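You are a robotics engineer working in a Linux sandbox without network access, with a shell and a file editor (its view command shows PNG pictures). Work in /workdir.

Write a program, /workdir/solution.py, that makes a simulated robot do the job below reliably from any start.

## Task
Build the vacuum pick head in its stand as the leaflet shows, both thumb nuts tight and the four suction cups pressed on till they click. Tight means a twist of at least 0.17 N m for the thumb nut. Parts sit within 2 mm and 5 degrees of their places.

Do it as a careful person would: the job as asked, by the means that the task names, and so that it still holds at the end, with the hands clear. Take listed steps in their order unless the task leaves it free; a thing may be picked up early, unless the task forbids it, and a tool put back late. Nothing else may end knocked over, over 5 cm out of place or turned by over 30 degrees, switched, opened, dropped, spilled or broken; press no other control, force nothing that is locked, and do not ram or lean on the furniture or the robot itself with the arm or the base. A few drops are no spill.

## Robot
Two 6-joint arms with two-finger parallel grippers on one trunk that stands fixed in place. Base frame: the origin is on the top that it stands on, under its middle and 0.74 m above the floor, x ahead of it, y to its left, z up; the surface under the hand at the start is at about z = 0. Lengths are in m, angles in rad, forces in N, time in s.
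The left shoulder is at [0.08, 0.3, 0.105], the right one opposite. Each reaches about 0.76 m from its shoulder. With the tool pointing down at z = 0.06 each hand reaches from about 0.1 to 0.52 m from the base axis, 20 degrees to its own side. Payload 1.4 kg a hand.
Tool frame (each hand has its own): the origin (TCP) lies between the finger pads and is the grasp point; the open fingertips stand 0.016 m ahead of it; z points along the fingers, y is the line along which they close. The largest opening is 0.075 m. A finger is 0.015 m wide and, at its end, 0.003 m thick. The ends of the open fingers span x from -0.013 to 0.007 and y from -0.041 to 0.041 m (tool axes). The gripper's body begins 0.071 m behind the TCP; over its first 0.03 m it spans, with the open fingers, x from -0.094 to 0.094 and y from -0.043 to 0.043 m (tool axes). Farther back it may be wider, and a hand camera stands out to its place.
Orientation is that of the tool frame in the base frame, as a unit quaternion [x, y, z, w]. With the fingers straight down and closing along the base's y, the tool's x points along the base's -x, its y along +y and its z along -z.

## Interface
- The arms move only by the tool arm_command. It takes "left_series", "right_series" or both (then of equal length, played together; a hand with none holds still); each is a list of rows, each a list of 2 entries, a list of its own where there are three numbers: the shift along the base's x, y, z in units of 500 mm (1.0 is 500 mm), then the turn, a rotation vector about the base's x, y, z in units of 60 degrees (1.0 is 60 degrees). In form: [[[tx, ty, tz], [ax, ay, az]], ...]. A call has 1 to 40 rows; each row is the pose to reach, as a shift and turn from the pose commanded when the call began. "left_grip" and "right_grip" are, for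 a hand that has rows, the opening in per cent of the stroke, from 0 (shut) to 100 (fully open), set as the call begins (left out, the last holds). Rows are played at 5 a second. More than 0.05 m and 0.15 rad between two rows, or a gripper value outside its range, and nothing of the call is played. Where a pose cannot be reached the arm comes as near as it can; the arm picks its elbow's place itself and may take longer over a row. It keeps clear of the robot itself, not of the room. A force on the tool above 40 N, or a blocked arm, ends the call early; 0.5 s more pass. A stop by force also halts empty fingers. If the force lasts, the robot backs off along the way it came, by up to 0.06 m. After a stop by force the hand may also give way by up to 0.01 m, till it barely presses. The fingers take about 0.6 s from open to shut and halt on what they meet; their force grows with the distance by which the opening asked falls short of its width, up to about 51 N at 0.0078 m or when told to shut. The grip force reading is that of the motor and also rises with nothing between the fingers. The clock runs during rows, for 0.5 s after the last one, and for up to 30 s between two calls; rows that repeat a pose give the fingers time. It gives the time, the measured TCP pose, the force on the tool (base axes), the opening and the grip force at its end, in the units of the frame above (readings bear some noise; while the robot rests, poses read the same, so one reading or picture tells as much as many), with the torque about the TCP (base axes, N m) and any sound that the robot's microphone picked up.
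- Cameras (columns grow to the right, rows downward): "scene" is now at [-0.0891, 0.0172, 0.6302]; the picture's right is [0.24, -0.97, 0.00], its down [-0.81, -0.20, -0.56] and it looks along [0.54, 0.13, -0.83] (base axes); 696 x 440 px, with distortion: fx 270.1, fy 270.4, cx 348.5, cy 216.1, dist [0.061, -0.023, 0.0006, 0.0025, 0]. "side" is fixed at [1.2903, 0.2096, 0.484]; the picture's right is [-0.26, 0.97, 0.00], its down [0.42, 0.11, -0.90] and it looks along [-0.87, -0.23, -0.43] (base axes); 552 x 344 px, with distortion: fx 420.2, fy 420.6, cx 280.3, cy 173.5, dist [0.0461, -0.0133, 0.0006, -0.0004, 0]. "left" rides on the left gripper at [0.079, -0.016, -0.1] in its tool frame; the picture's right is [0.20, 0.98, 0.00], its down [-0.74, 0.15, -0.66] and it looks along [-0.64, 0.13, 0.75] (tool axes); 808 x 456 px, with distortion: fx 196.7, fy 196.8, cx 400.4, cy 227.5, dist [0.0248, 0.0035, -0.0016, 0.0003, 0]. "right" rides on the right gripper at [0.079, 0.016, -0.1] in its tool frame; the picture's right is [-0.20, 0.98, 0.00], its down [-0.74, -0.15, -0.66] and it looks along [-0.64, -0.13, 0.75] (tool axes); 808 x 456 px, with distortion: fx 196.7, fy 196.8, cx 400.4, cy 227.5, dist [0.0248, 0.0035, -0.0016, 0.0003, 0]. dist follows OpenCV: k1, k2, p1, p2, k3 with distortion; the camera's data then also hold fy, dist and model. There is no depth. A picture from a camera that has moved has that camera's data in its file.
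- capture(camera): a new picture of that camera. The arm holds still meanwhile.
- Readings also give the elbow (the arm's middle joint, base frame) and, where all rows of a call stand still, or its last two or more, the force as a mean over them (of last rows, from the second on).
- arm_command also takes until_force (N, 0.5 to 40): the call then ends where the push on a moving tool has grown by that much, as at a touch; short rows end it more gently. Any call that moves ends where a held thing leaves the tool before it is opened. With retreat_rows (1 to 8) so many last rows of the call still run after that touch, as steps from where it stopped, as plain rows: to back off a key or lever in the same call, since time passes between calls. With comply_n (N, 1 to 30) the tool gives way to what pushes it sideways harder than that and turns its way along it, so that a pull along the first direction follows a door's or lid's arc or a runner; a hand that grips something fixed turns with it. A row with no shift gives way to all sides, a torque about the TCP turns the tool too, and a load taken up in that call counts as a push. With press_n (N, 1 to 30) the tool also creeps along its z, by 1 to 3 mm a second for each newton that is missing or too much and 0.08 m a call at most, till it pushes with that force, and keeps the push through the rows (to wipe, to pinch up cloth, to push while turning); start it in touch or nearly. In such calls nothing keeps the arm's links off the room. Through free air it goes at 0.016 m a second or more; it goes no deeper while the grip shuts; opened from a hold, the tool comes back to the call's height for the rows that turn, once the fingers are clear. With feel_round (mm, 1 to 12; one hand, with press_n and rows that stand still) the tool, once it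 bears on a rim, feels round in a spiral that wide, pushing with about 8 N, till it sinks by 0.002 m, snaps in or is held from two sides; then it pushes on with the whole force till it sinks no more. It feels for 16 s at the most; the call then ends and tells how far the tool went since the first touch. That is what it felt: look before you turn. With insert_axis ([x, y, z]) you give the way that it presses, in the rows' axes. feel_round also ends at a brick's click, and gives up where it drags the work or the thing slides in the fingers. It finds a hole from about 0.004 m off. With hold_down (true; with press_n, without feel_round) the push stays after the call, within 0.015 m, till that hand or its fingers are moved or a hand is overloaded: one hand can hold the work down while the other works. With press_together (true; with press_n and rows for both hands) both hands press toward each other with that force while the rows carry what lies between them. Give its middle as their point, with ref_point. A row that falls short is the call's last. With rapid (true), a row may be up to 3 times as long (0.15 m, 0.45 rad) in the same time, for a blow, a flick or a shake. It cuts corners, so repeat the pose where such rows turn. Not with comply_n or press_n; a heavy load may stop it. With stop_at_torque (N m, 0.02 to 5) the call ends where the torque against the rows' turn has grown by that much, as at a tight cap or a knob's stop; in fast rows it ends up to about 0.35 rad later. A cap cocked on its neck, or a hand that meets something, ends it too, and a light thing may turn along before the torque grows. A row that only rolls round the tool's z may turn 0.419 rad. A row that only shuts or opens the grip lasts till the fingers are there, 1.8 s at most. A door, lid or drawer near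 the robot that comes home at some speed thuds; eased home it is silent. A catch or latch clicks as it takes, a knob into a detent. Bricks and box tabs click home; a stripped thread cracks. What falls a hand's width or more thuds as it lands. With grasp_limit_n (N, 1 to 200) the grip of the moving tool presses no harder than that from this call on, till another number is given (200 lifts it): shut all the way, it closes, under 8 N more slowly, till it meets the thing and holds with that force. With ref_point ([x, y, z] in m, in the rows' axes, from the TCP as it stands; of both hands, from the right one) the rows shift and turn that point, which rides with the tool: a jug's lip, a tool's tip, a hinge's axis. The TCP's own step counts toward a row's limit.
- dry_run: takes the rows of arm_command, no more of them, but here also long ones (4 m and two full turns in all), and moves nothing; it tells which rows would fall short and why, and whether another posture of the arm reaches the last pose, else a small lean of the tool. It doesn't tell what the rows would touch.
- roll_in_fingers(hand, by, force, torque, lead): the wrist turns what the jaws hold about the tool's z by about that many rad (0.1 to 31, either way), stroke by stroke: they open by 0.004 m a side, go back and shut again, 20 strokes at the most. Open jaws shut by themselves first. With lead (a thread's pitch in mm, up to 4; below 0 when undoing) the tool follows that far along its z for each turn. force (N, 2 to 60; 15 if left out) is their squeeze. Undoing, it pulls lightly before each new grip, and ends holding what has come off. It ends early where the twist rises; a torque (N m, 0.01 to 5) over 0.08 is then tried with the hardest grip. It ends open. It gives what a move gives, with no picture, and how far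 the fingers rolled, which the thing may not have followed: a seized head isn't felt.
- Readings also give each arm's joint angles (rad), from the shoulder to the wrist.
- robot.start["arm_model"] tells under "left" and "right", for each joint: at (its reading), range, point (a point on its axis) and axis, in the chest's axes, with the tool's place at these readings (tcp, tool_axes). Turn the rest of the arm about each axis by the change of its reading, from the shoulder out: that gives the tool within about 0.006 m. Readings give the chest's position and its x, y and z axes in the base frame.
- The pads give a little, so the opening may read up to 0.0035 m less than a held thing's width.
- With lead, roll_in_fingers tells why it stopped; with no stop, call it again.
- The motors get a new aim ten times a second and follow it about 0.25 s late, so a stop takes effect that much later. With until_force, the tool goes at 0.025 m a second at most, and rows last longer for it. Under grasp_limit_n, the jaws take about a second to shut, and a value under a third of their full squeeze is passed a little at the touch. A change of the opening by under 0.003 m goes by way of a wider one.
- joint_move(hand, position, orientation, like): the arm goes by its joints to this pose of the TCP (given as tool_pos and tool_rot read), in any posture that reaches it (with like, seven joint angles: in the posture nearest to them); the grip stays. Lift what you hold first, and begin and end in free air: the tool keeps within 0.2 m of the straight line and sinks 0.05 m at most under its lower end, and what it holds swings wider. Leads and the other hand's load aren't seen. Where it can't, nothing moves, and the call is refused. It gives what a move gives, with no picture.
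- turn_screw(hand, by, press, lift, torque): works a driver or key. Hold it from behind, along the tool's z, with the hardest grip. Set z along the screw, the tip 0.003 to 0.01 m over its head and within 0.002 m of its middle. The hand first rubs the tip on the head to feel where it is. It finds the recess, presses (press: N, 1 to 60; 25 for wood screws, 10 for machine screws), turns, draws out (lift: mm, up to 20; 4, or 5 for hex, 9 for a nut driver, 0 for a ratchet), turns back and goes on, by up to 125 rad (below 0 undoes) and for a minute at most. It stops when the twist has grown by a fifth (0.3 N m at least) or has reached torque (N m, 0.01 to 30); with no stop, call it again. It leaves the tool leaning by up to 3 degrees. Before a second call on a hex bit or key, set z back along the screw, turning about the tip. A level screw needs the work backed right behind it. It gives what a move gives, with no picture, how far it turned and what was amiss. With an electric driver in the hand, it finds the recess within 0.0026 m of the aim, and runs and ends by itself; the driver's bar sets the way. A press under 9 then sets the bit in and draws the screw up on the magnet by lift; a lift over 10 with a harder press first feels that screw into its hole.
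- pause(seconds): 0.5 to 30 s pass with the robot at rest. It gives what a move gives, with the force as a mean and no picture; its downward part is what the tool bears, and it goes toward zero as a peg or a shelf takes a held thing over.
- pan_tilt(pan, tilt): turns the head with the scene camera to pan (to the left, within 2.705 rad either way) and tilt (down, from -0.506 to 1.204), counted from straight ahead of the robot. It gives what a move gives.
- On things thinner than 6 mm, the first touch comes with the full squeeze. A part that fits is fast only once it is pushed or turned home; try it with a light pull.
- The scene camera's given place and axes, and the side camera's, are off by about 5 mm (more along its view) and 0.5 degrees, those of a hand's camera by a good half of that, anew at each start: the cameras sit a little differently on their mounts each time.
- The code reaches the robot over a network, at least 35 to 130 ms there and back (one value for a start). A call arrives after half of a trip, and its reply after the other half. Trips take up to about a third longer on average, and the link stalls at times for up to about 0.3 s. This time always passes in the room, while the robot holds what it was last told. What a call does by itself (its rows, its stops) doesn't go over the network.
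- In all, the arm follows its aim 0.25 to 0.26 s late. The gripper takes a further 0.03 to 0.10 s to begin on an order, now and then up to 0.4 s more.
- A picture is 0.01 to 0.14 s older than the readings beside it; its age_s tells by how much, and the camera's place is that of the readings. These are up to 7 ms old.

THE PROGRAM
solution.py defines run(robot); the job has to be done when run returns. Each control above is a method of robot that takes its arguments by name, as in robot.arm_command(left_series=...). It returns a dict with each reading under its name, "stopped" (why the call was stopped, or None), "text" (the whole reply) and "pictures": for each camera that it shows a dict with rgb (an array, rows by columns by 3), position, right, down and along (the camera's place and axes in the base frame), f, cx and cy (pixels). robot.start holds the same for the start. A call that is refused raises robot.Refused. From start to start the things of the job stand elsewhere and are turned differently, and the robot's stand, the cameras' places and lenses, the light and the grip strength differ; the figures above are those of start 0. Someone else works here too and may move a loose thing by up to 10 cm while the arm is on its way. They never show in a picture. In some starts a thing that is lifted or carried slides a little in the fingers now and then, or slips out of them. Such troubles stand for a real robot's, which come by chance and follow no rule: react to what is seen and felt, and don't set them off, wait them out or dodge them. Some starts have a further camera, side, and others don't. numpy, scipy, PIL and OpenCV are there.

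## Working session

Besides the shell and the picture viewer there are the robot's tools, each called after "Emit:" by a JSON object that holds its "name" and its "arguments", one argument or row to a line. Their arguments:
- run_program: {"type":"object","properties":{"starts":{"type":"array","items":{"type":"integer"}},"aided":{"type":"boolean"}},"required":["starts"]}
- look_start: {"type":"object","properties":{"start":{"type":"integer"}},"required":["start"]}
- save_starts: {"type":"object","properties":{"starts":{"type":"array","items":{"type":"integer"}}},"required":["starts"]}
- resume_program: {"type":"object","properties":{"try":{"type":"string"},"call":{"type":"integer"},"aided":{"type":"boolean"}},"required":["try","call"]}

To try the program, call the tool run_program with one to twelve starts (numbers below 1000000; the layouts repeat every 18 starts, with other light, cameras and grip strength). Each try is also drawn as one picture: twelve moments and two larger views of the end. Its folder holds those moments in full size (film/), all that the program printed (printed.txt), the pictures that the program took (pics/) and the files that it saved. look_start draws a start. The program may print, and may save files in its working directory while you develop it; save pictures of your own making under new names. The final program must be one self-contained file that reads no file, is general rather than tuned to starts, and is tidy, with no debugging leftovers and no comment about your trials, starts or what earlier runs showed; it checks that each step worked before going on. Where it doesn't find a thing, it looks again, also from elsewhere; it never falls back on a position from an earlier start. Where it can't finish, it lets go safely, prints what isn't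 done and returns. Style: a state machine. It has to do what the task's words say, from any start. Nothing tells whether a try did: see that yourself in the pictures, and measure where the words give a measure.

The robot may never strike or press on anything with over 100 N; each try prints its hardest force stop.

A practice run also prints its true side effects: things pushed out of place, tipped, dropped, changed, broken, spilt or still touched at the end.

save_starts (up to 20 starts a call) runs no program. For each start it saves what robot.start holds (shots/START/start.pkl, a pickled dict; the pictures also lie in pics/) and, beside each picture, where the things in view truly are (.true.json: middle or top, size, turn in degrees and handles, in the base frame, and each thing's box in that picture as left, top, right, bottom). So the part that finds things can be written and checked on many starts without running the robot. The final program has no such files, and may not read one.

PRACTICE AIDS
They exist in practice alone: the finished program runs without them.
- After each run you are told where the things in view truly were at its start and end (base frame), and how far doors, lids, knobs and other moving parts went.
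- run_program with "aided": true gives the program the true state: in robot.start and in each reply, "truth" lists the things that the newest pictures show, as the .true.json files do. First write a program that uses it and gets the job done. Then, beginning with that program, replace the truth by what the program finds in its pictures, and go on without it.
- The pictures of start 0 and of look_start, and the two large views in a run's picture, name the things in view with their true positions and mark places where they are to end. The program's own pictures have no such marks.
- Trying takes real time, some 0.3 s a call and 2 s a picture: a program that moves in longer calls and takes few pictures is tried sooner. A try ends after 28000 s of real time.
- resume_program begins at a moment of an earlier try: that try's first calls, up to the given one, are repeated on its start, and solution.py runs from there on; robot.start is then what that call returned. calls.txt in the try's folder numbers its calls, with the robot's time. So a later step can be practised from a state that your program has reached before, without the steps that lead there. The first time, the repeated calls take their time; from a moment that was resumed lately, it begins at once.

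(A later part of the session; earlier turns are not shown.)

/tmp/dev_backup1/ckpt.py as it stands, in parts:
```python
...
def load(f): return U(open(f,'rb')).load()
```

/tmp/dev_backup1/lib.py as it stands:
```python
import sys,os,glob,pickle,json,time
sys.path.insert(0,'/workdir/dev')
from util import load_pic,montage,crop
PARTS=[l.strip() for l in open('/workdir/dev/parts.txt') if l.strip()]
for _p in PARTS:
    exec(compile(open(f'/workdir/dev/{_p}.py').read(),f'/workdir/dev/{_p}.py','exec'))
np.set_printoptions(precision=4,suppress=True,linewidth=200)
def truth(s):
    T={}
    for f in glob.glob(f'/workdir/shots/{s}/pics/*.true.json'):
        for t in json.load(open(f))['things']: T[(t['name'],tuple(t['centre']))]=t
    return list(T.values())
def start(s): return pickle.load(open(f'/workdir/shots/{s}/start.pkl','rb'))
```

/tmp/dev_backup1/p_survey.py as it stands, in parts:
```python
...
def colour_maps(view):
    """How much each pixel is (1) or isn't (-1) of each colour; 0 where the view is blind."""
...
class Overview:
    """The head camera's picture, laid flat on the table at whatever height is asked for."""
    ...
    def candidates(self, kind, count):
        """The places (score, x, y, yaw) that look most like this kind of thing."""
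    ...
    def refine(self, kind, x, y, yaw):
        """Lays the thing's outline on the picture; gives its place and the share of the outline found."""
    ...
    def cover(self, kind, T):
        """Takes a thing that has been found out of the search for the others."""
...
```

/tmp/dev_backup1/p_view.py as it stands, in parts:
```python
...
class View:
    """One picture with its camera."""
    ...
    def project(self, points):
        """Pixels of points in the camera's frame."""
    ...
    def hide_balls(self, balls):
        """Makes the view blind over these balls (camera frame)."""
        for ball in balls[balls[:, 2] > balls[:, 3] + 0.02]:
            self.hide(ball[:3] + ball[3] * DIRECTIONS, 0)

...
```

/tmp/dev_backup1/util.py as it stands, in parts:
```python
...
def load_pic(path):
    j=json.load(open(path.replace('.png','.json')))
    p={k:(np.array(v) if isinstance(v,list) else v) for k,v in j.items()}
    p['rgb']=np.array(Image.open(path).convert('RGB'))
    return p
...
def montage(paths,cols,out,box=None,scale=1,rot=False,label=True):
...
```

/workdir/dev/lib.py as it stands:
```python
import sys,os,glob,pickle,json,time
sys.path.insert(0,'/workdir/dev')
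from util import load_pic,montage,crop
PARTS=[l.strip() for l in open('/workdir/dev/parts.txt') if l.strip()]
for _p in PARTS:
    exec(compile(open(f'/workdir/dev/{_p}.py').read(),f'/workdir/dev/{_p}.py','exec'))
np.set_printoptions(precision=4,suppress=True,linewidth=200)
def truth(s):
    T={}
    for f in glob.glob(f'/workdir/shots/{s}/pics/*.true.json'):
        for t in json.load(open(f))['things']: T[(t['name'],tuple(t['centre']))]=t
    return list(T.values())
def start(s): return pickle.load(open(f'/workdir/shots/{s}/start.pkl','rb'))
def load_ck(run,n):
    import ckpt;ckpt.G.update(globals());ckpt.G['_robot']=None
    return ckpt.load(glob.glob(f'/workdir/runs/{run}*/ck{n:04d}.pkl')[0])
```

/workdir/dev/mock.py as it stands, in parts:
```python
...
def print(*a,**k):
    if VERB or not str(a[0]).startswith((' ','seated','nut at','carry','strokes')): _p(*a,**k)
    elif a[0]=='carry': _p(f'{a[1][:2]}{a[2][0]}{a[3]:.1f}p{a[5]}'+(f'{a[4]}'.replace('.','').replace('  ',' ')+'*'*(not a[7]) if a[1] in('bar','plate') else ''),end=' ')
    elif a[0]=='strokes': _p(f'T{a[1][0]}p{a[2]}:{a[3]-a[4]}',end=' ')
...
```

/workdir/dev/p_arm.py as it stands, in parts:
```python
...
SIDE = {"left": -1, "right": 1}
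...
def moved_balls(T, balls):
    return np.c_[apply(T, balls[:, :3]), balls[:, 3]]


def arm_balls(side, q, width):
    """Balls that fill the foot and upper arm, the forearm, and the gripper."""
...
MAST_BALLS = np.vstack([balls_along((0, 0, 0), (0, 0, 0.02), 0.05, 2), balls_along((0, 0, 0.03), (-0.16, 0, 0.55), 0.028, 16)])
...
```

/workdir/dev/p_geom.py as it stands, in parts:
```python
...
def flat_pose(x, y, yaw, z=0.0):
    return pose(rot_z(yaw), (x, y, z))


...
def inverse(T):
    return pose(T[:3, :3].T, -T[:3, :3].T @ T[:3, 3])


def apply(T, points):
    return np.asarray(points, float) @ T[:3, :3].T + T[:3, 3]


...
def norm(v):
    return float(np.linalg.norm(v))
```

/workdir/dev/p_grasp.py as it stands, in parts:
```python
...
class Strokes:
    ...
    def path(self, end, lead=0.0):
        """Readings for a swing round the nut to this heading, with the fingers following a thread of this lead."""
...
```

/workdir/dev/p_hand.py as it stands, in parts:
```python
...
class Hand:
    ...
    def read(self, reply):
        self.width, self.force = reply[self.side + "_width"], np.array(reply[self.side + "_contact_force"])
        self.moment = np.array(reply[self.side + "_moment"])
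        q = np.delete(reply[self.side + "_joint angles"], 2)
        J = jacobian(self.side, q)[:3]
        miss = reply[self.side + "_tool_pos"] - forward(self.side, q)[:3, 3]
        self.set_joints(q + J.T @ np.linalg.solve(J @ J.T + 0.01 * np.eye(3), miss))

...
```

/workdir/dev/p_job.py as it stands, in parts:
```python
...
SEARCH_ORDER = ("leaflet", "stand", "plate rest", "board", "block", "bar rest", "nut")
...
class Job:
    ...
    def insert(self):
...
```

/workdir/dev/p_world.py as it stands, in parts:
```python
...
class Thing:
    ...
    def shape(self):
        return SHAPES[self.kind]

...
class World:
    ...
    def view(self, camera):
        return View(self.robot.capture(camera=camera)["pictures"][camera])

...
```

View /tmp/a.png

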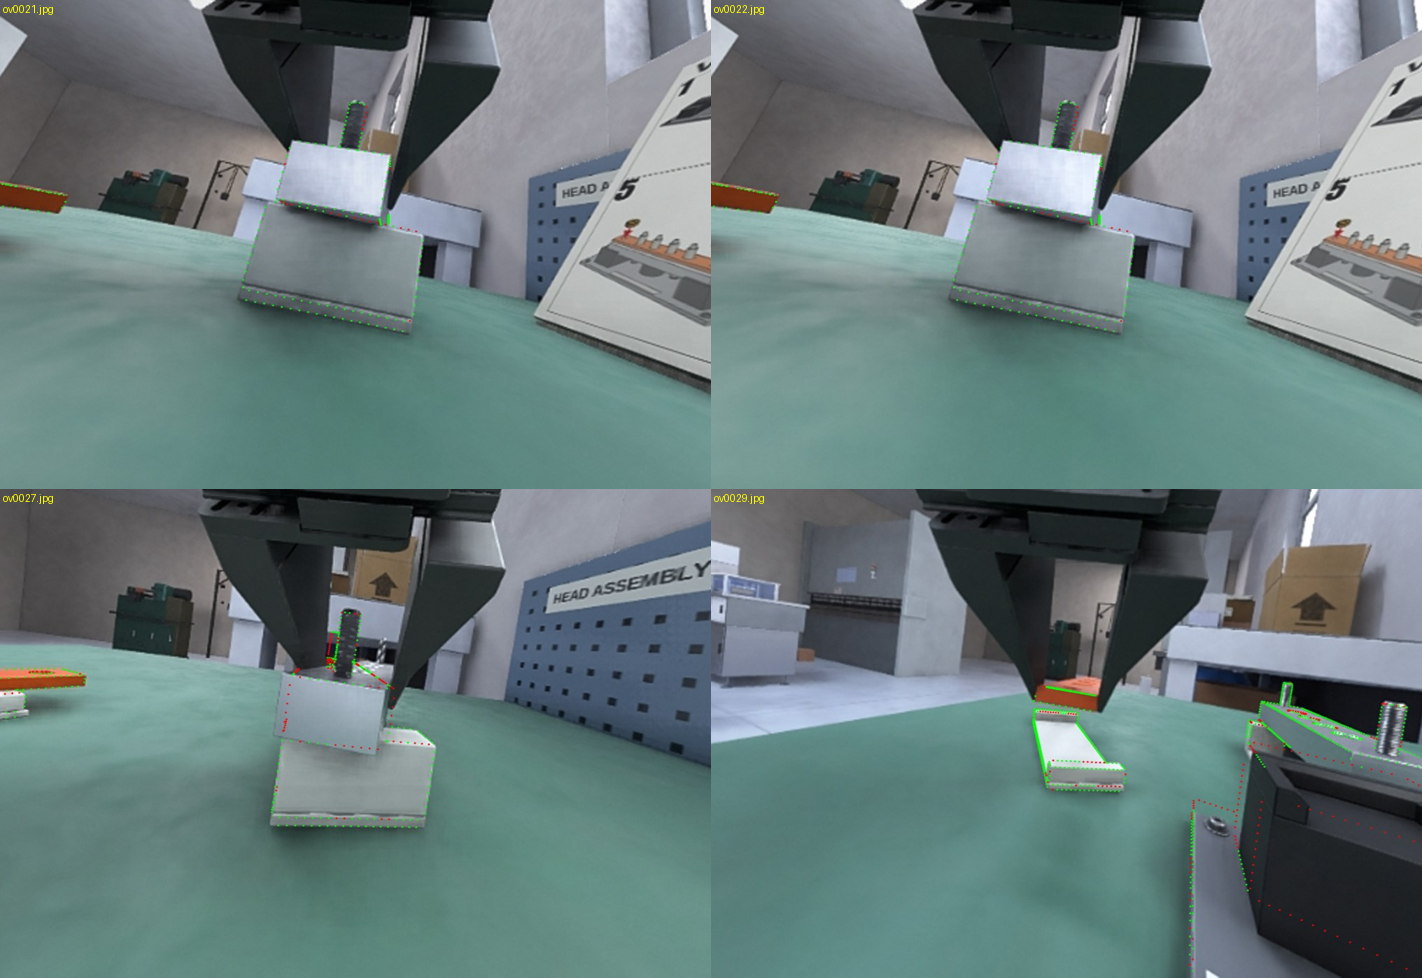

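```bash
cd /workdir/dev && python3 - <<'E'
exec(open('/workdir/dev/lib.py').read())
for run in ('021_start8','021_start16','021_start11','021_start2','020_start0','020_start17'):
    try: L=pickle.load(open(f'/workdir/runs/{run}/log.pkl','rb'))
    except Exception as e: print(run,'no log');continue
    i=[k for k,l in enumerate(L) if l[2].get('left_grip')==0][0]
    j=[k for k in range(i+1,len(L)) if L[k][1]=='arm_command'][0]
    rows=np.array([r[0]+r[1] for r in L[j][2]['left_series']]);a,b=L[i][3],L[j][3]
    print(run,b['stopped'],'t',round(b['time']-L[j-1][3]['time'],1),'moved',((np.array(b['left_tool_pos'])-a['left_tool_pos'])*1000).round(),'dq',((np.array(b['left_joint angles'])-a['left_joint angles'])*1000).round())
    print('   z',(rows[:,2]*500).round(),'xy',(rows[-1,:2]*500).round(),'rot',(np.linalg.norm(rows[:,3:],axis=1)*60).round())
E
grep -h "blocked" /workdir/runs/*/trace.txt /workdir/runs/*/printed.txt | cut -c1-120 | sort | uniq -c | head
```

```text
      1   #28 arm_command !! stopped in row 9 (left hand): the arm was blocked; the commanded pose is now the measured one ['sto
      1   #38 arm_command !! stopped in row 9 (left hand): the arm was blocked; the commanded pose is now the measured one ['sto
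      1   #40 arm_command !! stopped in row 5 (right hand): the arm was blocked (hand on something outside); the commanded pose 
      4 <run_path>.Trouble: stopped in row 9 (left hand): the arm was blocked; the commanded pose is now the measured oneTraceback (most recent call last):
  File "<stdin>", line 8, in <module>
KeyError: 'time'
```

```bash
cd /workdir/dev && python3 - <<'E'
exec(open('/workdir/dev/lib.py').read())
for run in ('021_start8','021_start16','020_start0','020_start17','020_start11','020_start12','019_start0','019_start1','019_start11','019_start17'):
    try: L=pickle.load(open(f'/workdir/runs/{run}/log.pkl','rb'))
    except Exception as e: print(run,'no log');continue
    I=[k for k,l in enumerate(L) if 0 in (l[2].get('left_grip'),l[2].get('right_grip'))]
    if not I: continue
    i=I[0];s='left' if 'left_grip' in L[i][2] else 'right'
    J=[k for k in range(i+1,len(L)) if L[k][1]=='arm_command']
    if not J: continue
    j=J[0];rows=np.array([r[0]+r[1] for r in L[j][2][s+'_series']]);a,b=L[i][3],L[j][3]
    print(run,str(b['stopped'])[:60],'moved',((np.array(b[s+'_tool_pos'])-a[s+'_tool_pos'])*1000).round(),'dq',((np.array(b[s+'_joint angles'])-a[s+'_joint angles'])*1000).round())
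    print('   z',(rows[:,2]*500).round(),'xy',(rows[-1,:2]*500).round(),'rot',(np.linalg.norm(rows[:,3:],axis=1)*60).round())
E
grep -B3 -h "arm_command !!.*blocked" /workdir/runs/*/trace.txt | cut -c1-170
```

```text
021_start8 stopped in row 9 (left hand): the arm was blocked; the comma moved [-24.  -6.  23.] dq [ 12. -49.   0. -49. 185.  -2.   7.]
   z [29. 59. 65. 71. 78. 84. 90. 90. 90.] xy [-0. -6.] rot [4. 8. 8. 8. 8. 8. 8. 8. 8.]
021_start16 stopped in row 10 (left hand): the held thing left the tool; moved [ -4.   1. 117.] dq [   5. -192.    0.   64.  -60.   18.    1.]
   z [ 31.  63.  95. 101. 107. 113. 120. 126. 126. 126.] xy [-7.  4.] rot [ 4.  7. 11. 11. 11. 11. 11. 11. 11. 11.]
020_start0 None moved [-16.  -2.  32.] dq [ 16. -90.   0.  37.  75.  16.   7.]
   z [ 32.  65.  98. 104. 110. 116. 123. 129. 129. 129.] xy [-6. -8.] rot [ 4.  8. 12. 12. 12. 12. 12. 12. 12. 12.]
020_start17 stopped in row 9 (left hand): the arm was blocked; the comma moved [-22.  -9.  13.] dq [ 14. -72.   0.  16. 146.  11.  14.]
   z [ 42.  84.  90.  96. 102. 109. 128. 128. 128.] xy [-2. -5.] rot [ 5. 10. 10. 10. 10. 10. 11. 11. 11.]
020_start11 None moved [-17.   9.  31.] dq [   6. -145.    0.  142.   21.   24.    2.]
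   z [ 31.  62.  93. 100. 106. 112. 118. 124. 124. 124.] xy [-13.  -2.] rot [ 3.  7. 10. 10. 10. 10. 10. 10. 10. 10.]
020_start12 None moved [-11.  -9.  34.] dq [ 17. -69.   0. -14.  96.  17.  10.]
   z [ 29.  59.  77.  83.  90.  96. 103. 103. 103.] xy [ 2. -8.] rot [3. 7. 8. 8. 8. 8. 8. 8. 8.]
019_start0 None moved [-13.   1.  35.] dq [ 13. -87.   0.  26.  68.  19.  10.]
   z [ 30.  60.  91.  97. 104. 110. 116. 122. 122. 122.] xy [-6. -7.] rot [ 4.  8. 12. 12. 12. 12. 12. 12. 12. 12.]
019_start1 None moved [-16.  -4.  30.] dq [  7. -93.   0.  33.  82.  10.   2.]
   z [ 28.  56.  85.  91.  97. 103. 110. 116. 116. 116.] xy [-6.  5.] rot [ 3.  7. 10. 10. 10. 10. 10. 10. 10. 10.]
019_start11 None moved [-11.   9.  40.] dq [ -9. -75.   0. -19.  95.  -9.  -7.]
   z [33. 68. 74. 80. 87. 93. 99. 99. 99.] xy [4. 7.] rot [ 5. 10. 10.  9.  9.  9.  9.  9.  9.]
019_start17 None moved [-2. -1. 31.] dq [   2.  -23.    0. -103.  151.    0.    4.]
   z [ 32.  66.  99. 106. 113. 119. 126. 133. 133. 133.] xy [14.  4.] rot [ 4.  8. 13. 13. 13. 13. 13. 13. 13. 13.]
press 10 lag [2 55 36 122 -11 7] F [-2.5 0.9 6.5] M [-0.10 -0.11 -0.02] tau [-0.15 -3.38 -1.76 -0.46 0.05 -0.02] moved [-1.2 0.5 -1.4] [0.1 0.4 -0.1]
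  #39 t94 r n5 p[557.7 -533.7 14.8] dq[-3 1 2 7 0 0] lag[1 88 62 180 -13 5] F[1 -1 13] w0.1
press 15 lag [1 88 62 180 -13 5] F [1.3 -0.7 12.6] M [-0.08 0.04 -0.05] tau [-0.10 -6.83 -5.05 -1.95 0.07 -0.00] moved [-3.0 1.3 -3.6] [0.3 0.9 -0.1]
  #40 arm_command !! stopped in row 5 (right hand): the arm was blocked (hand on something outside); the commanded pose is now the measured one ['stopped in row 5 (right 
--
width 0.0417 0.0418
  #37 LOOK l False sup0.28 z3.5 jump[-0.3 0.5 0.2][-0.0 0.0 0.0] ba0.4 ba0.2 cpu0.7
      sees bar s0.20 at[734.1 390.5 34.0] up[0.0 0.0] yaw69.9 x[0.0 -0.3 0.0 0.0 0.0 -2.5] true[750 372 49] yaw-111.0 tilt15 err[-15.9 18.5 -4.0]
  #38 arm_command !! stopped in row 9 (left hand): the arm was blocked; the commanded pose is now the measured one ['stopped in row 9 (left hand): the arm was blocked; th
--
shut w35.8 s0.52 [8.3 2.6 0.8] [-0.1 0.2 -4.9]
  #27 LOOK l True sup0.76 z1.1 jump[-0.0 0.0 0.0][-0.0 -0.0 -0.0] ba0.8 ba0.5 cpu0.9
      sees bar s0.52 at[710.0 394.5 34.0] up[0.0 0.0] yaw46.1 x[9.2 4.4 0.0 0.0 0.0 -73.2] true[727 370 45] yaw-150.0 tilt0 err[-17.0 24.5 0.0]
  #28 arm_command !! stopped in row 9 (left hand): the arm was blocked; the commanded pose is now the measured one ['stopped in row 9 (left hand): the arm was blocked; th
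```

```bash
cd /workdir/runs && cat 019_start*/trace.txt 018*/trace.txt 017*/trace.txt | grep -E '^      (held|sees) ' | awk '{print $1,$2,substr($3,2)}' | python3 -c "
import sys,numpy as np
D={}
for l in sys.stdin:
    a,b,c=l.split();D.setdefault(a+' '+b,[]).append(float(c))
for k,v in sorted(D.items()): print(k,len(v),np.percentile(v,[0,5,25,50,90]).round(2))
"; cat 019_start*/trace.txt | grep LOOK | sed -E 's/.*sup([0-9.]+) z([0-9.]+).*/\1 \2/' | python3 -c "
import sys,numpy as np
v=np.loadtxt(sys.stdin);print(len(v),np.percentile(v,[0,2,5,25,50,90,98,100],axis=0).T.round(2))"; grep -E 'push|depth|===' 019_start9/trace.txt | awk '/insert/{printf "\n%s: ",$3} /push/{printf "%s:%s ",$2,$NF} /depth/{printf "D%s ",$NF}' | tr -d '[]' | cut -c1-260;  grep -E 'push|depth|===' 019_start3/trace.txt | awk '/insert/{printf "\n%s: ",$3} /push/{printf "%s:%s ",$2,$NF} /depth/{printf "D%s ",$NF}' | tr -d '[]' | cut -c1-260
```

```text
held bar 46 [0.38 0.54 0.8  0.86 0.97]
held cup 7 [0.73 0.74 0.78 0.81 0.85]
held nut 11 [0.89 0.9  0.93 0.95 1.  ]
held plate 14 [0.91 0.92 0.92 0.93 0.97]
held stem 47 [0.59 0.61 0.67 0.69 0.78]
sees bar 35 [0.61 0.7  0.76 0.82 0.96]
sees cup 4 [0.86 0.86 0.87 0.88 0.9 ]
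sees nut 36 [0.78 0.82 0.9  0.93 0.99]
sees plate 14 [0.89 0.9  0.9  0.92 0.98]
sees stem 52 [0.56 0.64 0.75 0.8  0.87]
266 [[0.45 0.58 0.67 0.78 0.84 0.91 0.95 0.96]
 [0.6  0.93 1.1  1.8  2.35 4.2  5.94 8.2 ]]

#27: 0:8.6 0:7.4 0:2.6 0:3.1 2:1.8 2:1.6 4:1.6 6:1.7 6:1.4 D0.3 
#62: 0:12.5 0:7.7 0:4.6 0:0.4 0:-0.9 0:-0.6 2:-1.6 D-0.5 
#94: 0:14.9 0:13.7 0:14.8 2:13.4 2:13.3 4:13. 6:12.5 6:12.7 6:13. 6:-0.2 6:-0.3 D0.2 
#127: 0:13.9 0:8.2 0:4.1 0:2.2 0:1.7 2:1.4 D2. 
#162: 0:13.3 0:8.6 0:3.5 0:-0. 0:-0. 2:-0.7 D-0.3 
#194: 0:40.5 0:35.7 0:30.3 0:26.3 0:22.3 0:17.8 0: 0:8.6 0:3.2 0: 0:2.2 2:1.3 D1.5 

#28: 0:8.2 0:2.1 0:0.7 0:0.2 2:-0.1 D0.9 
#58: 0:13.1 0:9.4 0:5.4 0:4.3 0:0.4 0:-0.2 2:-0.4 D-0.7 
#87: 0:9.3 0:4.3 0:-0.1 0:-0.6 2:-0.7 D-2.2 
#118: 0:13.7 0:9.6 0:4.3 0:0.7 0:0.4 2:0.2 D-1.4 
#153: 0:12.6 0:12.1 2:7.5 2:0.8 2:-1.3 2:-1.1 D-0.5 
#197: 0: 0:38.3 0:34.4 0:28.8 0:24.2 0:19.9 0:14.1 0:9.4 0: 0:0.4 0:0.4 2:-0.1 D0.7 
#240: 0:7. 0:3.2 0:1.8 0:1.2 2:0.9 D1.5 
#335: 0:5.2 0:1.5 0:1.4 2:-0.2 2:-0.2 D0.6 
#494: 0:9.9 0:8.9 2:4. 2:0.7 2:0.4 D0.9 6:0.6 9:-0.8 12:-0.8 15:-1.6 18:-1.9 21:-2.5 24:-5.1 27:-8.4 30:-8.8 
```

```bash
cd /workdir/dev && cat > t_survey2.py <<'E'
exec(open('/workdir/dev/lib.py').read())
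R={}
for d in sorted(glob.glob('/workdir/runs/02[01]_*')+glob.glob('/workdir/runs/019_*')):
    f=sorted(glob.glob(d+'/pics/*scene.png'))
    if not f: continue
    p=load_pic(f[-1]);view=View(p);L=pickle.load(open(d+'/log.pkl','rb'));rep=[l[3] for l in L if l[1]=='pan_tilt'][0]
    for side in SIDE: view.hide_balls(moved_balls(inverse(view.told),np.vstack(arm_balls(side,np.delete(rep[side+'_joint angles'],2),.075))))
    view.hide_balls(moved_balls(inverse(view.told),MAST_BALLS));o=Overview(view,view.told)
    for kind in SEARCH_ORDER:
        found=[]
        for score,*g in o.candidates(kind,3):
            at,sup=o.refine(kind,*g);found.append((score+sup,score,sup,at))
        found.sort(key=lambda f:-f[0]);n=2 if kind=='nut' else 1
        for f in found[:n]: R.setdefault(kind,[]).append(f[:3]);o.cover(kind,flat_pose(*f[3]))
        R.setdefault(kind+' next',[]).append(found[n][:3])
for k,v in R.items(): v=np.array(v);print(k,len(v),'min',v.min(0).round(2),'mean',v.mean(0).round(2),'max',v.max(0).round(2))
E
OMP_NUM_THREADS=2 python3 t_survey2.py; ls /workdir/runs/021_start8/pics | head -8; python3 - <<'E'
import pickle
L=pickle.load(open('/workdir/runs/019_start9/log.pkl','rb'));print(L[-1][1],L[-1][3]['text'][-500:]);print([ (l[1],list(l[3].keys())) for l in L if l[1]=='capture'][0]); print([l[3]['text'] for l in L if l[1]=='capture'][5][:600])
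L=pickle.load(open('/workdir/runs/019_start3/log.pkl','rb'))
for l in L:
    if 'heard' in l[3]['text']: print(l[0],[x for x in l[3]['text'].split('\n') if 'heard' in x],[k for k in l[3] if 'left' not in k and 'right' not in k])
E
```

```text
leaflet 22 min [1.62 0.62 0.97] mean [1.82 0.82 0.99] max [1.91 0.91 1.  ]
leaflet next 22 min [1.62 0.64 0.94] mean [1.77 0.78 0.99] max [1.85 0.85 1.  ]
stand 22 min [1.6  0.7  0.73] mean [1.81 0.91 0.9 ] max [1.93 0.94 0.98]
stand next 22 min [0.49 0.4  0.07] mean [0.68 0.47 0.21] max [0.88 0.55 0.34]
plate rest 22 min [1.3  0.39 0.81] mean [1.75 0.86 0.89] max [1.93 0.99 0.97]
plate rest next 22 min [0.89 0.18 0.61] mean [1.19 0.49 0.7 ] max [1.33 0.64 1.  ]
board 22 min [1.68 0.88 0.77] mean [1.82 0.94 0.88] max [1.91 0.97 0.96]
board next 22 min [0.71 0.28 0.44] mean [0.99 0.37 0.62] max [1.26 0.49 0.76]
block 22 min [1.59 0.93 0.62] mean [1.79 0.97 0.82] max [1.86 1.   0.89]
block next 22 min [1.13 0.63 0.46] mean [1.25 0.72 0.53] max [1.44 0.86 0.63]
bar rest 22 min [1.6  0.7  0.84] mean [1.77 0.88 0.89] max [1.87 0.96 0.95]
bar rest next 22 min [0.84 0.49 0.2 ] mean [1.21 0.71 0.5 ] max [1.44 0.79 0.69]
nut 44 min [0.35 0.32 0.  ] mean [1.5  0.81 0.69] max [1.94 0.98 1.  ]
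nut next 22 min [0.31 0.31 0.  ] mean [0.56 0.35 0.21] max [1.11 0.47 0.76]
000_left.json
000_left.png
000_right.json
000_right.png
000_scene.json
000_scene.png
000_side.json
000_side.png
arm_command .0, -0.05]
right_width: 0.0357
right_finger_force: 0.0
right_joint angles: [1.595, -0.372, 0.0, 2.325, 1.251, 1.525, 0.492]
right_elbow: [0.0602, -0.3777, 0.35]
right hand out of reach, approached as far as the arm can: row 1 (row 1: the arm would meet the robot's body; short by 0.006 m and 0.017 rad)
right joints allow a turn about the tool's z of: [1.396, -0.524]
chest position: [-0.0, 0.0002, 0.1049]
chest axes: [[1.0, 0.0, 0.0], [0.0, 1.0, 0.0], [0.0, 0.0, 1.0]]
head pan, tilt: [0.152, 1.03]
('capture', ['stopped', 'text', 'taken'])
taken
507 ['heard: snap'] ['stopped', 'text', 'time', 'chest position', 'chest axes', 'head pan, tilt', 'heard']
```

```bash
cd /workdir/dev && grep -H '^  nut\|^  plate rest' /workdir/runs/0{19,20,21}_*/trace.txt | grep -v 'nut at' | awk '{s=0; if ($2=="nut") s=$3+$4; else s=$4+$5; if (s<1.45) print}' | cut -c15-120
```

```text
019_start0/trace.txt:  nut 0.32 0.1 [ 0.184 -0.436  0.   ]
019_start1/trace.txt:  plate rest 0.39 0.93 [0.832 0.157 0.335]
019_start1/trace.txt:  nut 0.36 0.41 [0.75 0.13 0.  ]
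019_start1/trace.txt:  nut 0.35 0.0 [ 0.377 -0.472  0.   ]
020_start0/trace.txt:  nut 0.32 0.88 [ 0.382 -0.239  0.   ]
020_start1/trace.txt:  plate rest 0.39 0.92 [0.832 0.157 0.333]
020_start1/trace.txt:  nut 0.36 0.77 [0.754 0.127 0.   ]
020_start1/trace.txt:  nut 0.35 0.0 [ 0.375 -0.47   0.   ]
021_start0/trace.txt:  nut 0.33 1.0 [ 0.381 -0.24   0.   ]
021_start1/trace.txt:  plate rest 0.4 0.92 [0.832 0.157 0.333]
021_start1/trace.txt:  nut 0.36 0.67 [0.753 0.128 0.   ]
021_start1/trace.txt:  nut 0.35 0.0 [ 0.378 -0.48   0.   ]
021_start16/trace.txt:  nut 0.4 0.91 [0.3   0.246 0.   ]
```

```bash
cd /workdir/runs && python3 - <<'E'
import sys,glob;sys.path.insert(0,'/workdir/dev')
from util import *
montage([sorted(glob.glob(f'021_start{s}/pics/*scene.png'))[-1] for s in (0,1,16,10)],2,'/tmp/a.png',box=(130,0,560,380),scale=1.5)
E
```

```text
(no output)
```

View /tmp/a.png

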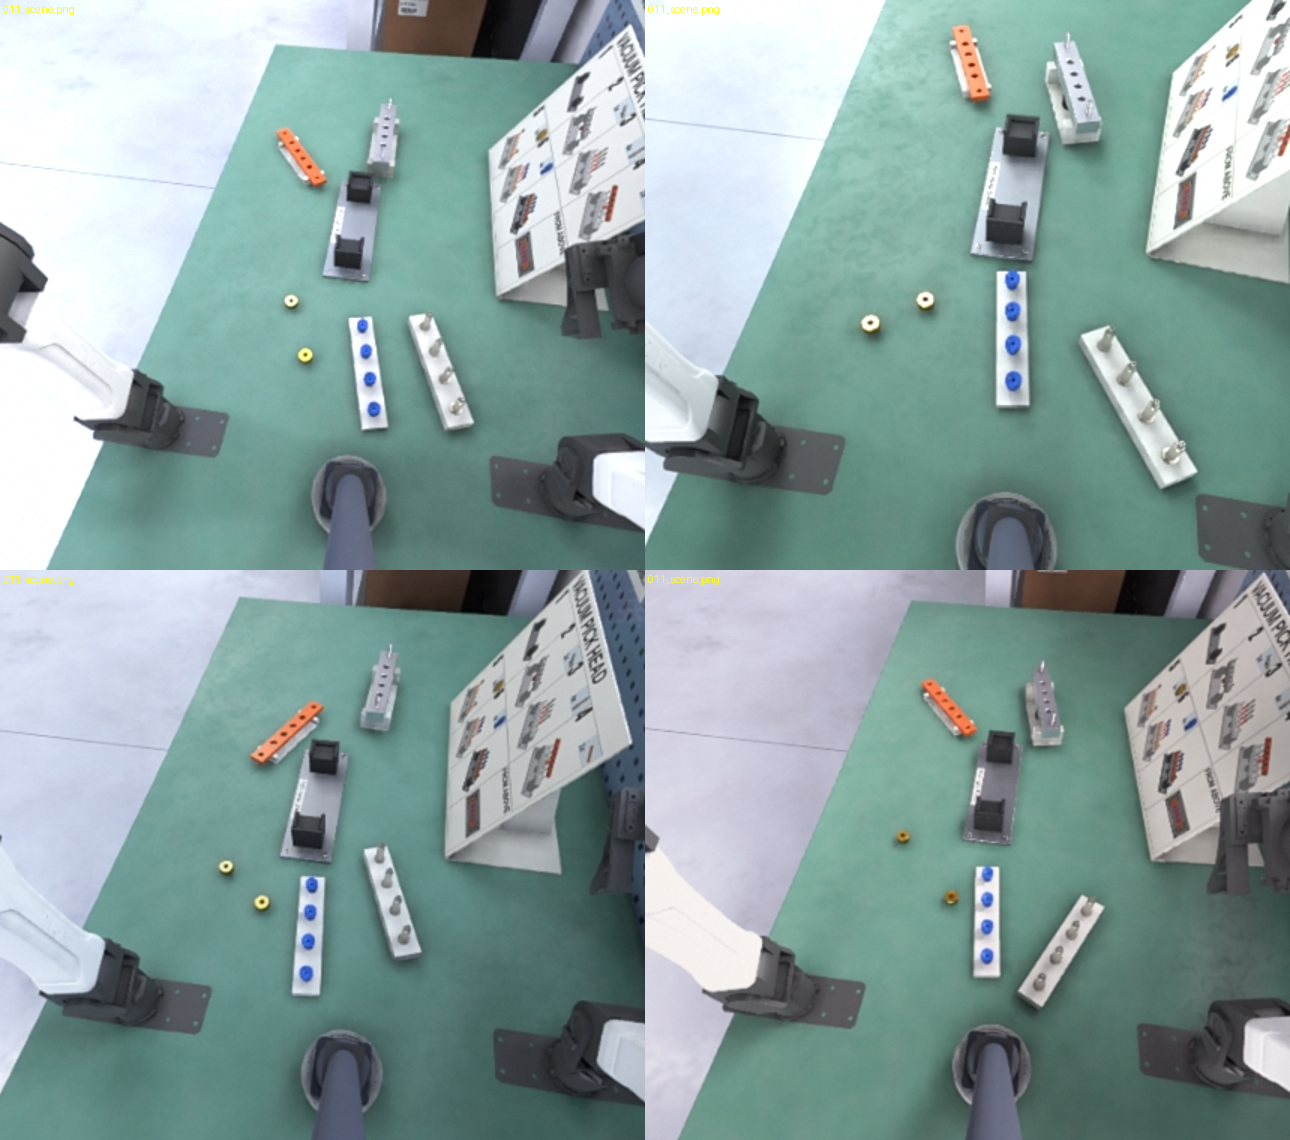

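Emit:
{"name": "save_starts", "arguments": {
  "starts": [100,101,102,103,104,105,106,107,108,109,110,111,112,113,114,115,116,117,118,119]
}}

```text
shots/100: start.pkl, pics/000_scene.true.json, pics/000_right.true.json, pics/000_left.true.json, pics/000_side.true.json
shots/101: start.pkl, pics/000_scene.true.json, pics/000_right.true.json, pics/000_left.true.json, pics/000_side.true.json
shots/102: start.pkl, pics/000_scene.true.json, pics/000_right.true.json, pics/000_left.true.json, pics/000_side.true.json
shots/103: start.pkl, pics/000_scene.true.json, pics/000_right.true.json, pics/000_left.true.json, pics/000_side.true.json
shots/104: start.pkl, pics/000_scene.true.json, pics/000_right.true.json, pics/000_left.true.json, pics/000_side.true.json
shots/105: start.pkl, pics/000_scene.true.json, pics/000_right.true.json, pics/000_left.true.json, pics/000_side.true.json
shots/106: start.pkl, pics/000_scene.true.json, pics/000_right.true.json, pics/000_left.true.json, pics/000_side.true.json
shots/107: start.pkl, pics/000_scene.true.json, pics/000_right.true.json, pics/000_left.true.json, pics/000_side.true.json
shots/108: start.pkl, pics/000_scene.true.json, pics/000_right.true.json, pics/000_left.true.json, pics/000_side.true.json
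start 109: the simulator could not run this start; take another
shots/110: start.pkl, pics/000_scene.true.json, pics/000_right.true.json, pics/000_left.true.json, pics/000_side.true.json
shots/111: start.pkl, pics/000_scene.true.json, pics/000_right.true.json, pics/000_left.true.json, pics/000_side.true.json
shots/112: start.pkl, pics/000_scene.true.json, pics/000_right.true.json, pics/000_left.true.json, pics/000_side.true.json
shots/113: start.pkl, pics/000_scene.true.json, pics/000_right.true.json, pics/000_left.true.json, pics/000_side.true.json
start 114: the simulator could not run this start; take another
shots/115: start.pkl, pics/000_scene.true.json, pics/000_right.true.json, pics/000_left.true.json, pics/000_side.true.json
shots/116: start.pkl, pics/000_scene.true.json, pics/000_right.true.json, pics/000_left.true.json, pics/000_side.true.json
shots/117: start.pkl, pics/000_scene.true.json, pics/000_right.true.json, pics/000_left.true.json, pics/000_side.true.json
shots/118: start.pkl, pics/000_scene.true.json, pics/000_right.true.json, pics/000_left.true.json, pics/000_side.true.json
shots/119: start.pkl, pics/000_scene.true.json, pics/000_right.true.json, pics/000_left.true.json, pics/000_side.true.json
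```

Emit:
{"name": "save_starts", "arguments": {
  "starts": [120,121,122,123,124,125,126,127,128,129,130,131,132,133,134,135,136,137,138,139]
}}

```text
shots/120: start.pkl, pics/000_scene.true.json, pics/000_right.true.json, pics/000_left.true.json, pics/000_side.true.json
shots/121: start.pkl, pics/000_scene.true.json, pics/000_right.true.json, pics/000_left.true.json, pics/000_side.true.json
shots/122: start.pkl, pics/000_scene.true.json, pics/000_right.true.json, pics/000_left.true.json, pics/000_side.true.json
shots/123: start.pkl, pics/000_scene.true.json, pics/000_right.true.json, pics/000_left.true.json, pics/000_side.true.json
shots/124: start.pkl, pics/000_scene.true.json, pics/000_right.true.json, pics/000_left.true.json, pics/000_side.true.json
shots/125: start.pkl, pics/000_scene.true.json, pics/000_right.true.json, pics/000_left.true.json, pics/000_side.true.json
shots/126: start.pkl, pics/000_scene.true.json, pics/000_right.true.json, pics/000_left.true.json, pics/000_side.true.json
shots/127: start.pkl, pics/000_scene.true.json, pics/000_right.true.json, pics/000_left.true.json, pics/000_side.true.json
shots/128: start.pkl, pics/000_scene.true.json, pics/000_right.true.json, pics/000_left.true.json, pics/000_side.true.json
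shots/129: start.pkl, pics/000_scene.true.json, pics/000_right.true.json, pics/000_left.true.json, pics/000_side.true.json
shots/130: start.pkl, pics/000_scene.true.json, pics/000_right.true.json, pics/000_left.true.json, pics/000_side.true.json
shots/131: start.pkl, pics/000_scene.true.json, pics/000_right.true.json, pics/000_left.true.json, pics/000_side.true.json
start 132: the simulator could not run this start; take another
shots/133: start.pkl, pics/000_scene.true.json, pics/000_right.true.json, pics/000_left.true.json, pics/000_side.true.json
shots/134: start.pkl, pics/000_scene.true.json, pics/000_right.true.json, pics/000_left.true.json, pics/000_side.true.json
shots/135: start.pkl, pics/000_scene.true.json, pics/000_right.true.json, pics/000_left.true.json, pics/000_side.true.json
shots/136: start.pkl, pics/000_scene.true.json, pics/000_right.true.json, pics/000_left.true.json, pics/000_side.true.json
shots/137: start.pkl, pics/000_scene.true.json, pics/000_right.true.json, pics/000_left.true.json, pics/000_side.true.json
shots/138: start.pkl, pics/000_scene.true.json, pics/000_right.true.json, pics/000_left.true.json, pics/000_side.true.json
shots/139: start.pkl, pics/000_scene.true.json, pics/000_right.true.json, pics/000_left.true.json, pics/000_side.true.json
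```

```bash
cd /workdir/dev && cat t_survey.py | head -30
```

```text
exec(open('/workdir/dev/lib.py').read())
NAME={'leaflet':'leaflet','plate rest':'keeper plate','bar rest':'vacuum bar','block':'stem block','board':'peg board','nut':'thumb nut','stand':'x'}
for s in map(int,sys.argv[1:]):
    t0=time.time();d=start(s);v=View(d['pictures']['scene']);TT=truth(s)
    for h in SIDE: v.hide_balls(moved_balls(inverse(v.told),np.vstack(arm_balls(h,np.delete(d[h+'_joint angles'],2),.075))))
    v.hide_balls(moved_balls(inverse(v.told),MAST_BALLS))
    o=Overview(v,v.told);out=[]
    for kind in ['leaflet','stand','plate rest','board','block','bar rest','nut']:
        cs=[]
        for sc,x,y,yaw in o.candidates(kind,3):
            p,sup=o.refine(kind,x,y,yaw);cs.append((sc+sup,sc,sup,p))
        cs.sort(key=lambda c:-c[0]);txt=kind+':'
        for _,sc,sup,p in cs[:3 if kind=='nut' else 2]:
            e=[(np.hypot(*(p[:2]-t['centre'][:2]))*1e3,wrap(p[2]-t['yaw']*DEG,np.pi)/DEG) for t in TT if t['name']==NAME[kind]]
            txt+=f' {sc:.2f}/{sup:.2f}'+(f'[{min(e)[0]:.0f}'+(f',{min(e)[1]:.0f}]' if kind!='nut' else ']') if e else f'({p[0]:.3f},{p[1]:.3f},{p[2]/DEG:.0f})')
        out.append(txt)
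        if cs[0][1]>.45: o.cover(kind,flat_pose(*cs[0][3]))
    print(s,round(time.time()-t0),' | '.join(out),flush=True)
```

```bash
cd /workdir/dev && cat > t_nutcol.py <<'E'
exec(open('/workdir/dev/lib.py').read())
ims=[];rows=[]
def add(rgb,u,v,tag):
    u,v=int(round(u)),int(round(v))
    if u<12 or v<12 or u>rgb.shape[1]-12 or v>rgb.shape[0]-12: return
    im=cv2.resize(np.ascontiguousarray(rgb[v-12:v+13,u-12:u+13]),None,fx=4,fy=4,interpolation=cv2.INTER_NEAREST);cv2.putText(im,tag,(1,10),0,.35,(255,0,0));ims.append(im)
for s in sorted(int(x) for x in os.listdir('/workdir/shots')):
    f=f'/workdir/shots/{s}/pics/000_scene'
    if not os.path.exists(f+'.png'): continue
    rgb=load_pic(f+'.png')['rgb']
    for t in json.load(open(f+'.true.json'))['things']:
        if t['name']=='thumb nut': b=t['box'];add(rgb,(b[0]+b[2])/2,(b[1]+b[3])/2,str(s))
print(len(ims));montage(ims,14,'/tmp/a.png')
print(sorted({(round(load_pic(f)['f']),load_pic(f)['rgb'].shape[:2]) for f in glob.glob('/workdir/shots/*/pics/000_scene.png')}))
print(sorted({(round(load_pic(f)['f']),load_pic(f)['rgb'].shape[:2]) for f in glob.glob('/workdir/shots/*/pics/000_left.png')}))
print([ (s,truth(s)[0]['centre']) for s in (0,108,126)])
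E
python3 t_nutcol.py
```

```text
110
[(265, (440, 696)), (266, (440, 696)), (268, (440, 696)), (269, (440, 696)), (270, (440, 696)), (271, (440, 696)), (272, (440, 696)), (273, (440, 696)), (275, (440, 696)), (279, (440, 696)), (282, (440, 696)), (283, (440, 696)), (285, (440, 696)), (287, (440, 696)), (288, (440, 696)), (290, (440, 696)), (291, (440, 696)), (295, (440, 696)), (296, (440, 696)), (299, (440, 696)), (301, (440, 696)), (304, (440, 696)), (305, (440, 696)), (307, (440, 696)), (311, (440, 696)), (316, (440, 696)), (321, (440, 696)), (329, (440, 696)), (330, (440, 696)), (333, (440, 696)), (335, (440, 696)), (336, (440, 696)), (338, (440, 696)), (339, (440, 696)), (342, (440, 696)), (343, (440, 696)), (344, (440, 696)), (346, (440, 696)), (348, (440, 696)), (349, (440, 696)), (354, (440, 696)), (357, (440, 696)), (358, (440, 696)), (360, (440, 696)), (362, (440, 696))]
[(197, (456, 808))]
[(0, [0.77, 0.018, 0.045]), (108, [0.77, 0.018, 0.045]), (126, [0.77, 0.018, 0.045])]
```

View /tmp/a.png

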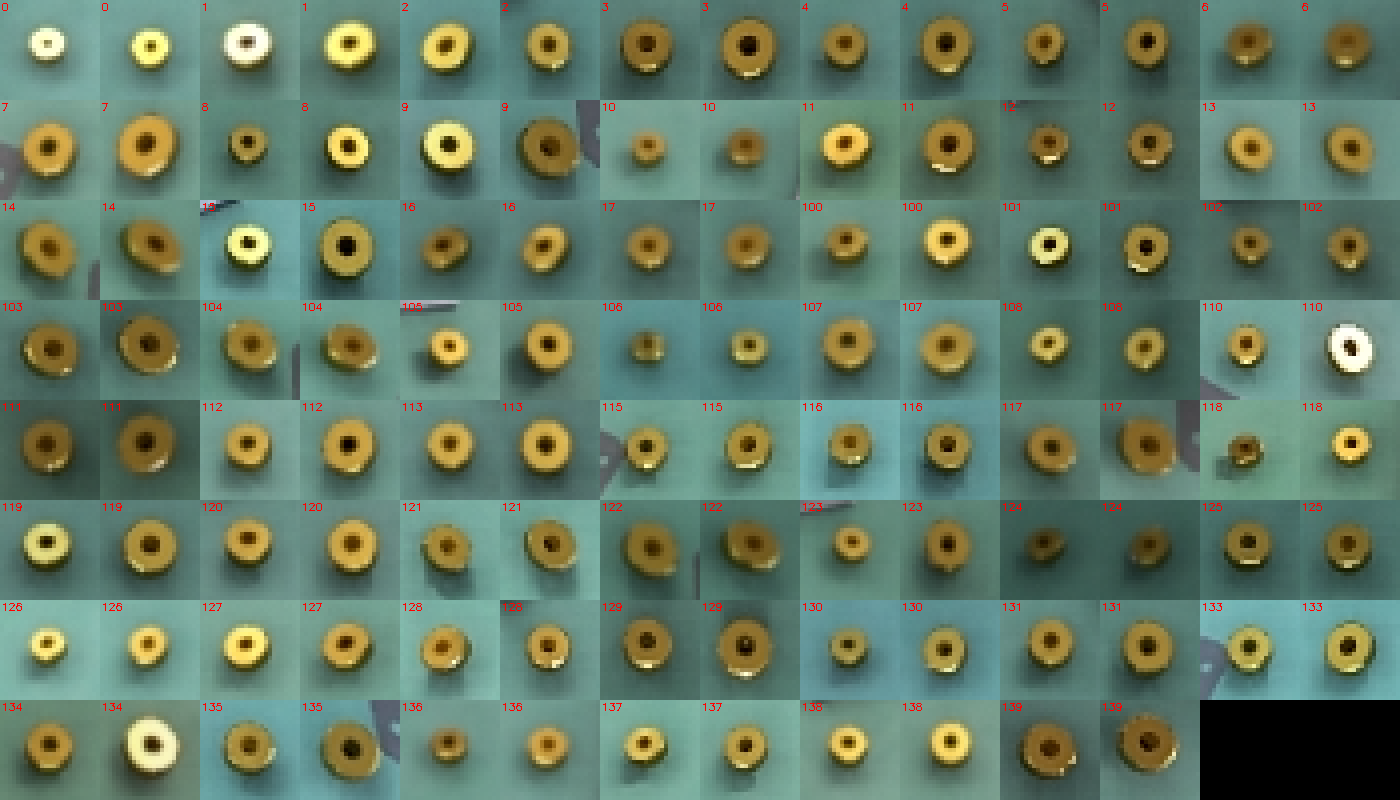

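```bash
cd /workdir/dev && python3 - <<'E'
exec(open('/workdir/dev/lib.py').read())
p=load_pic('/workdir/runs/021_start1/pics/011_scene.png');v=View(p);c=colour_maps(v);o=Overview(v,v.told)
print(o.candidates('plate rest',3));print(p['position'],p['f'])
uv=v.project(apply(inverse(v.told),[(.807,.17,.022),(.727,-.02,.056),(.291,.145,.016)]));print(uv);u,w=uv[0].round().astype(int);print(p['rgb'][w-2:w+3,u-8:u+9:2].reshape(5,-1))
im=[p['rgb']]+[np.repeat(((c[k]+1)*127).astype(np.uint8)[...,None],3,2) for k in('orange','green','brass')]
montage(im,4,'/tmp/a.png',box=(250,0,450,240),scale=1.7)
E
```

```text
[(np.float64(0.395962397257487), np.float64(0.824000000000001), np.float64(0.1560000000000008), np.float64(0.3141592653589793)), (np.float64(0.22683177391688028), np.float64(0.7640000000000009), np.float64(0.1360000000000008), np.float64(0.3141592653589793)), (np.float64(0.14654914538065592), np.float64(0.12400000000000028), np.float64(-0.5279999999999998), np.float64(2.827433388230814))]
[-0.0911  0.0104  0.6268] 356.6
[[339.9574  44.4904]
 [409.4254  58.1265]
 [311.2318 203.3114]]
[[142 183 172 135 171 163 202 221 216 250 253 252 253 227 216 243 171 134 255 172 129 178  87  52 152  61  27]
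 [139 181 170 136 173 164 176 197 191 250 255 253 253 232 223 235 165 130 255 168 126 133  44  14 118  31   3]
 [142 184 173 142 180 170 162 185 179 249 255 253 251 236 230 235 169 137 255 174 130 200 112  78 194 108  77]
 [141 184 172 142 181 171 150 176 168 247 255 251 249 238 234 235 175 147 255 178 133 255 172 129 255 169 129]
 [141 184 171 142 181 171 146 174 166 249 255 254 250 243 240 232 178 155 255 178 134 255 177 129 255 173 126]]
```

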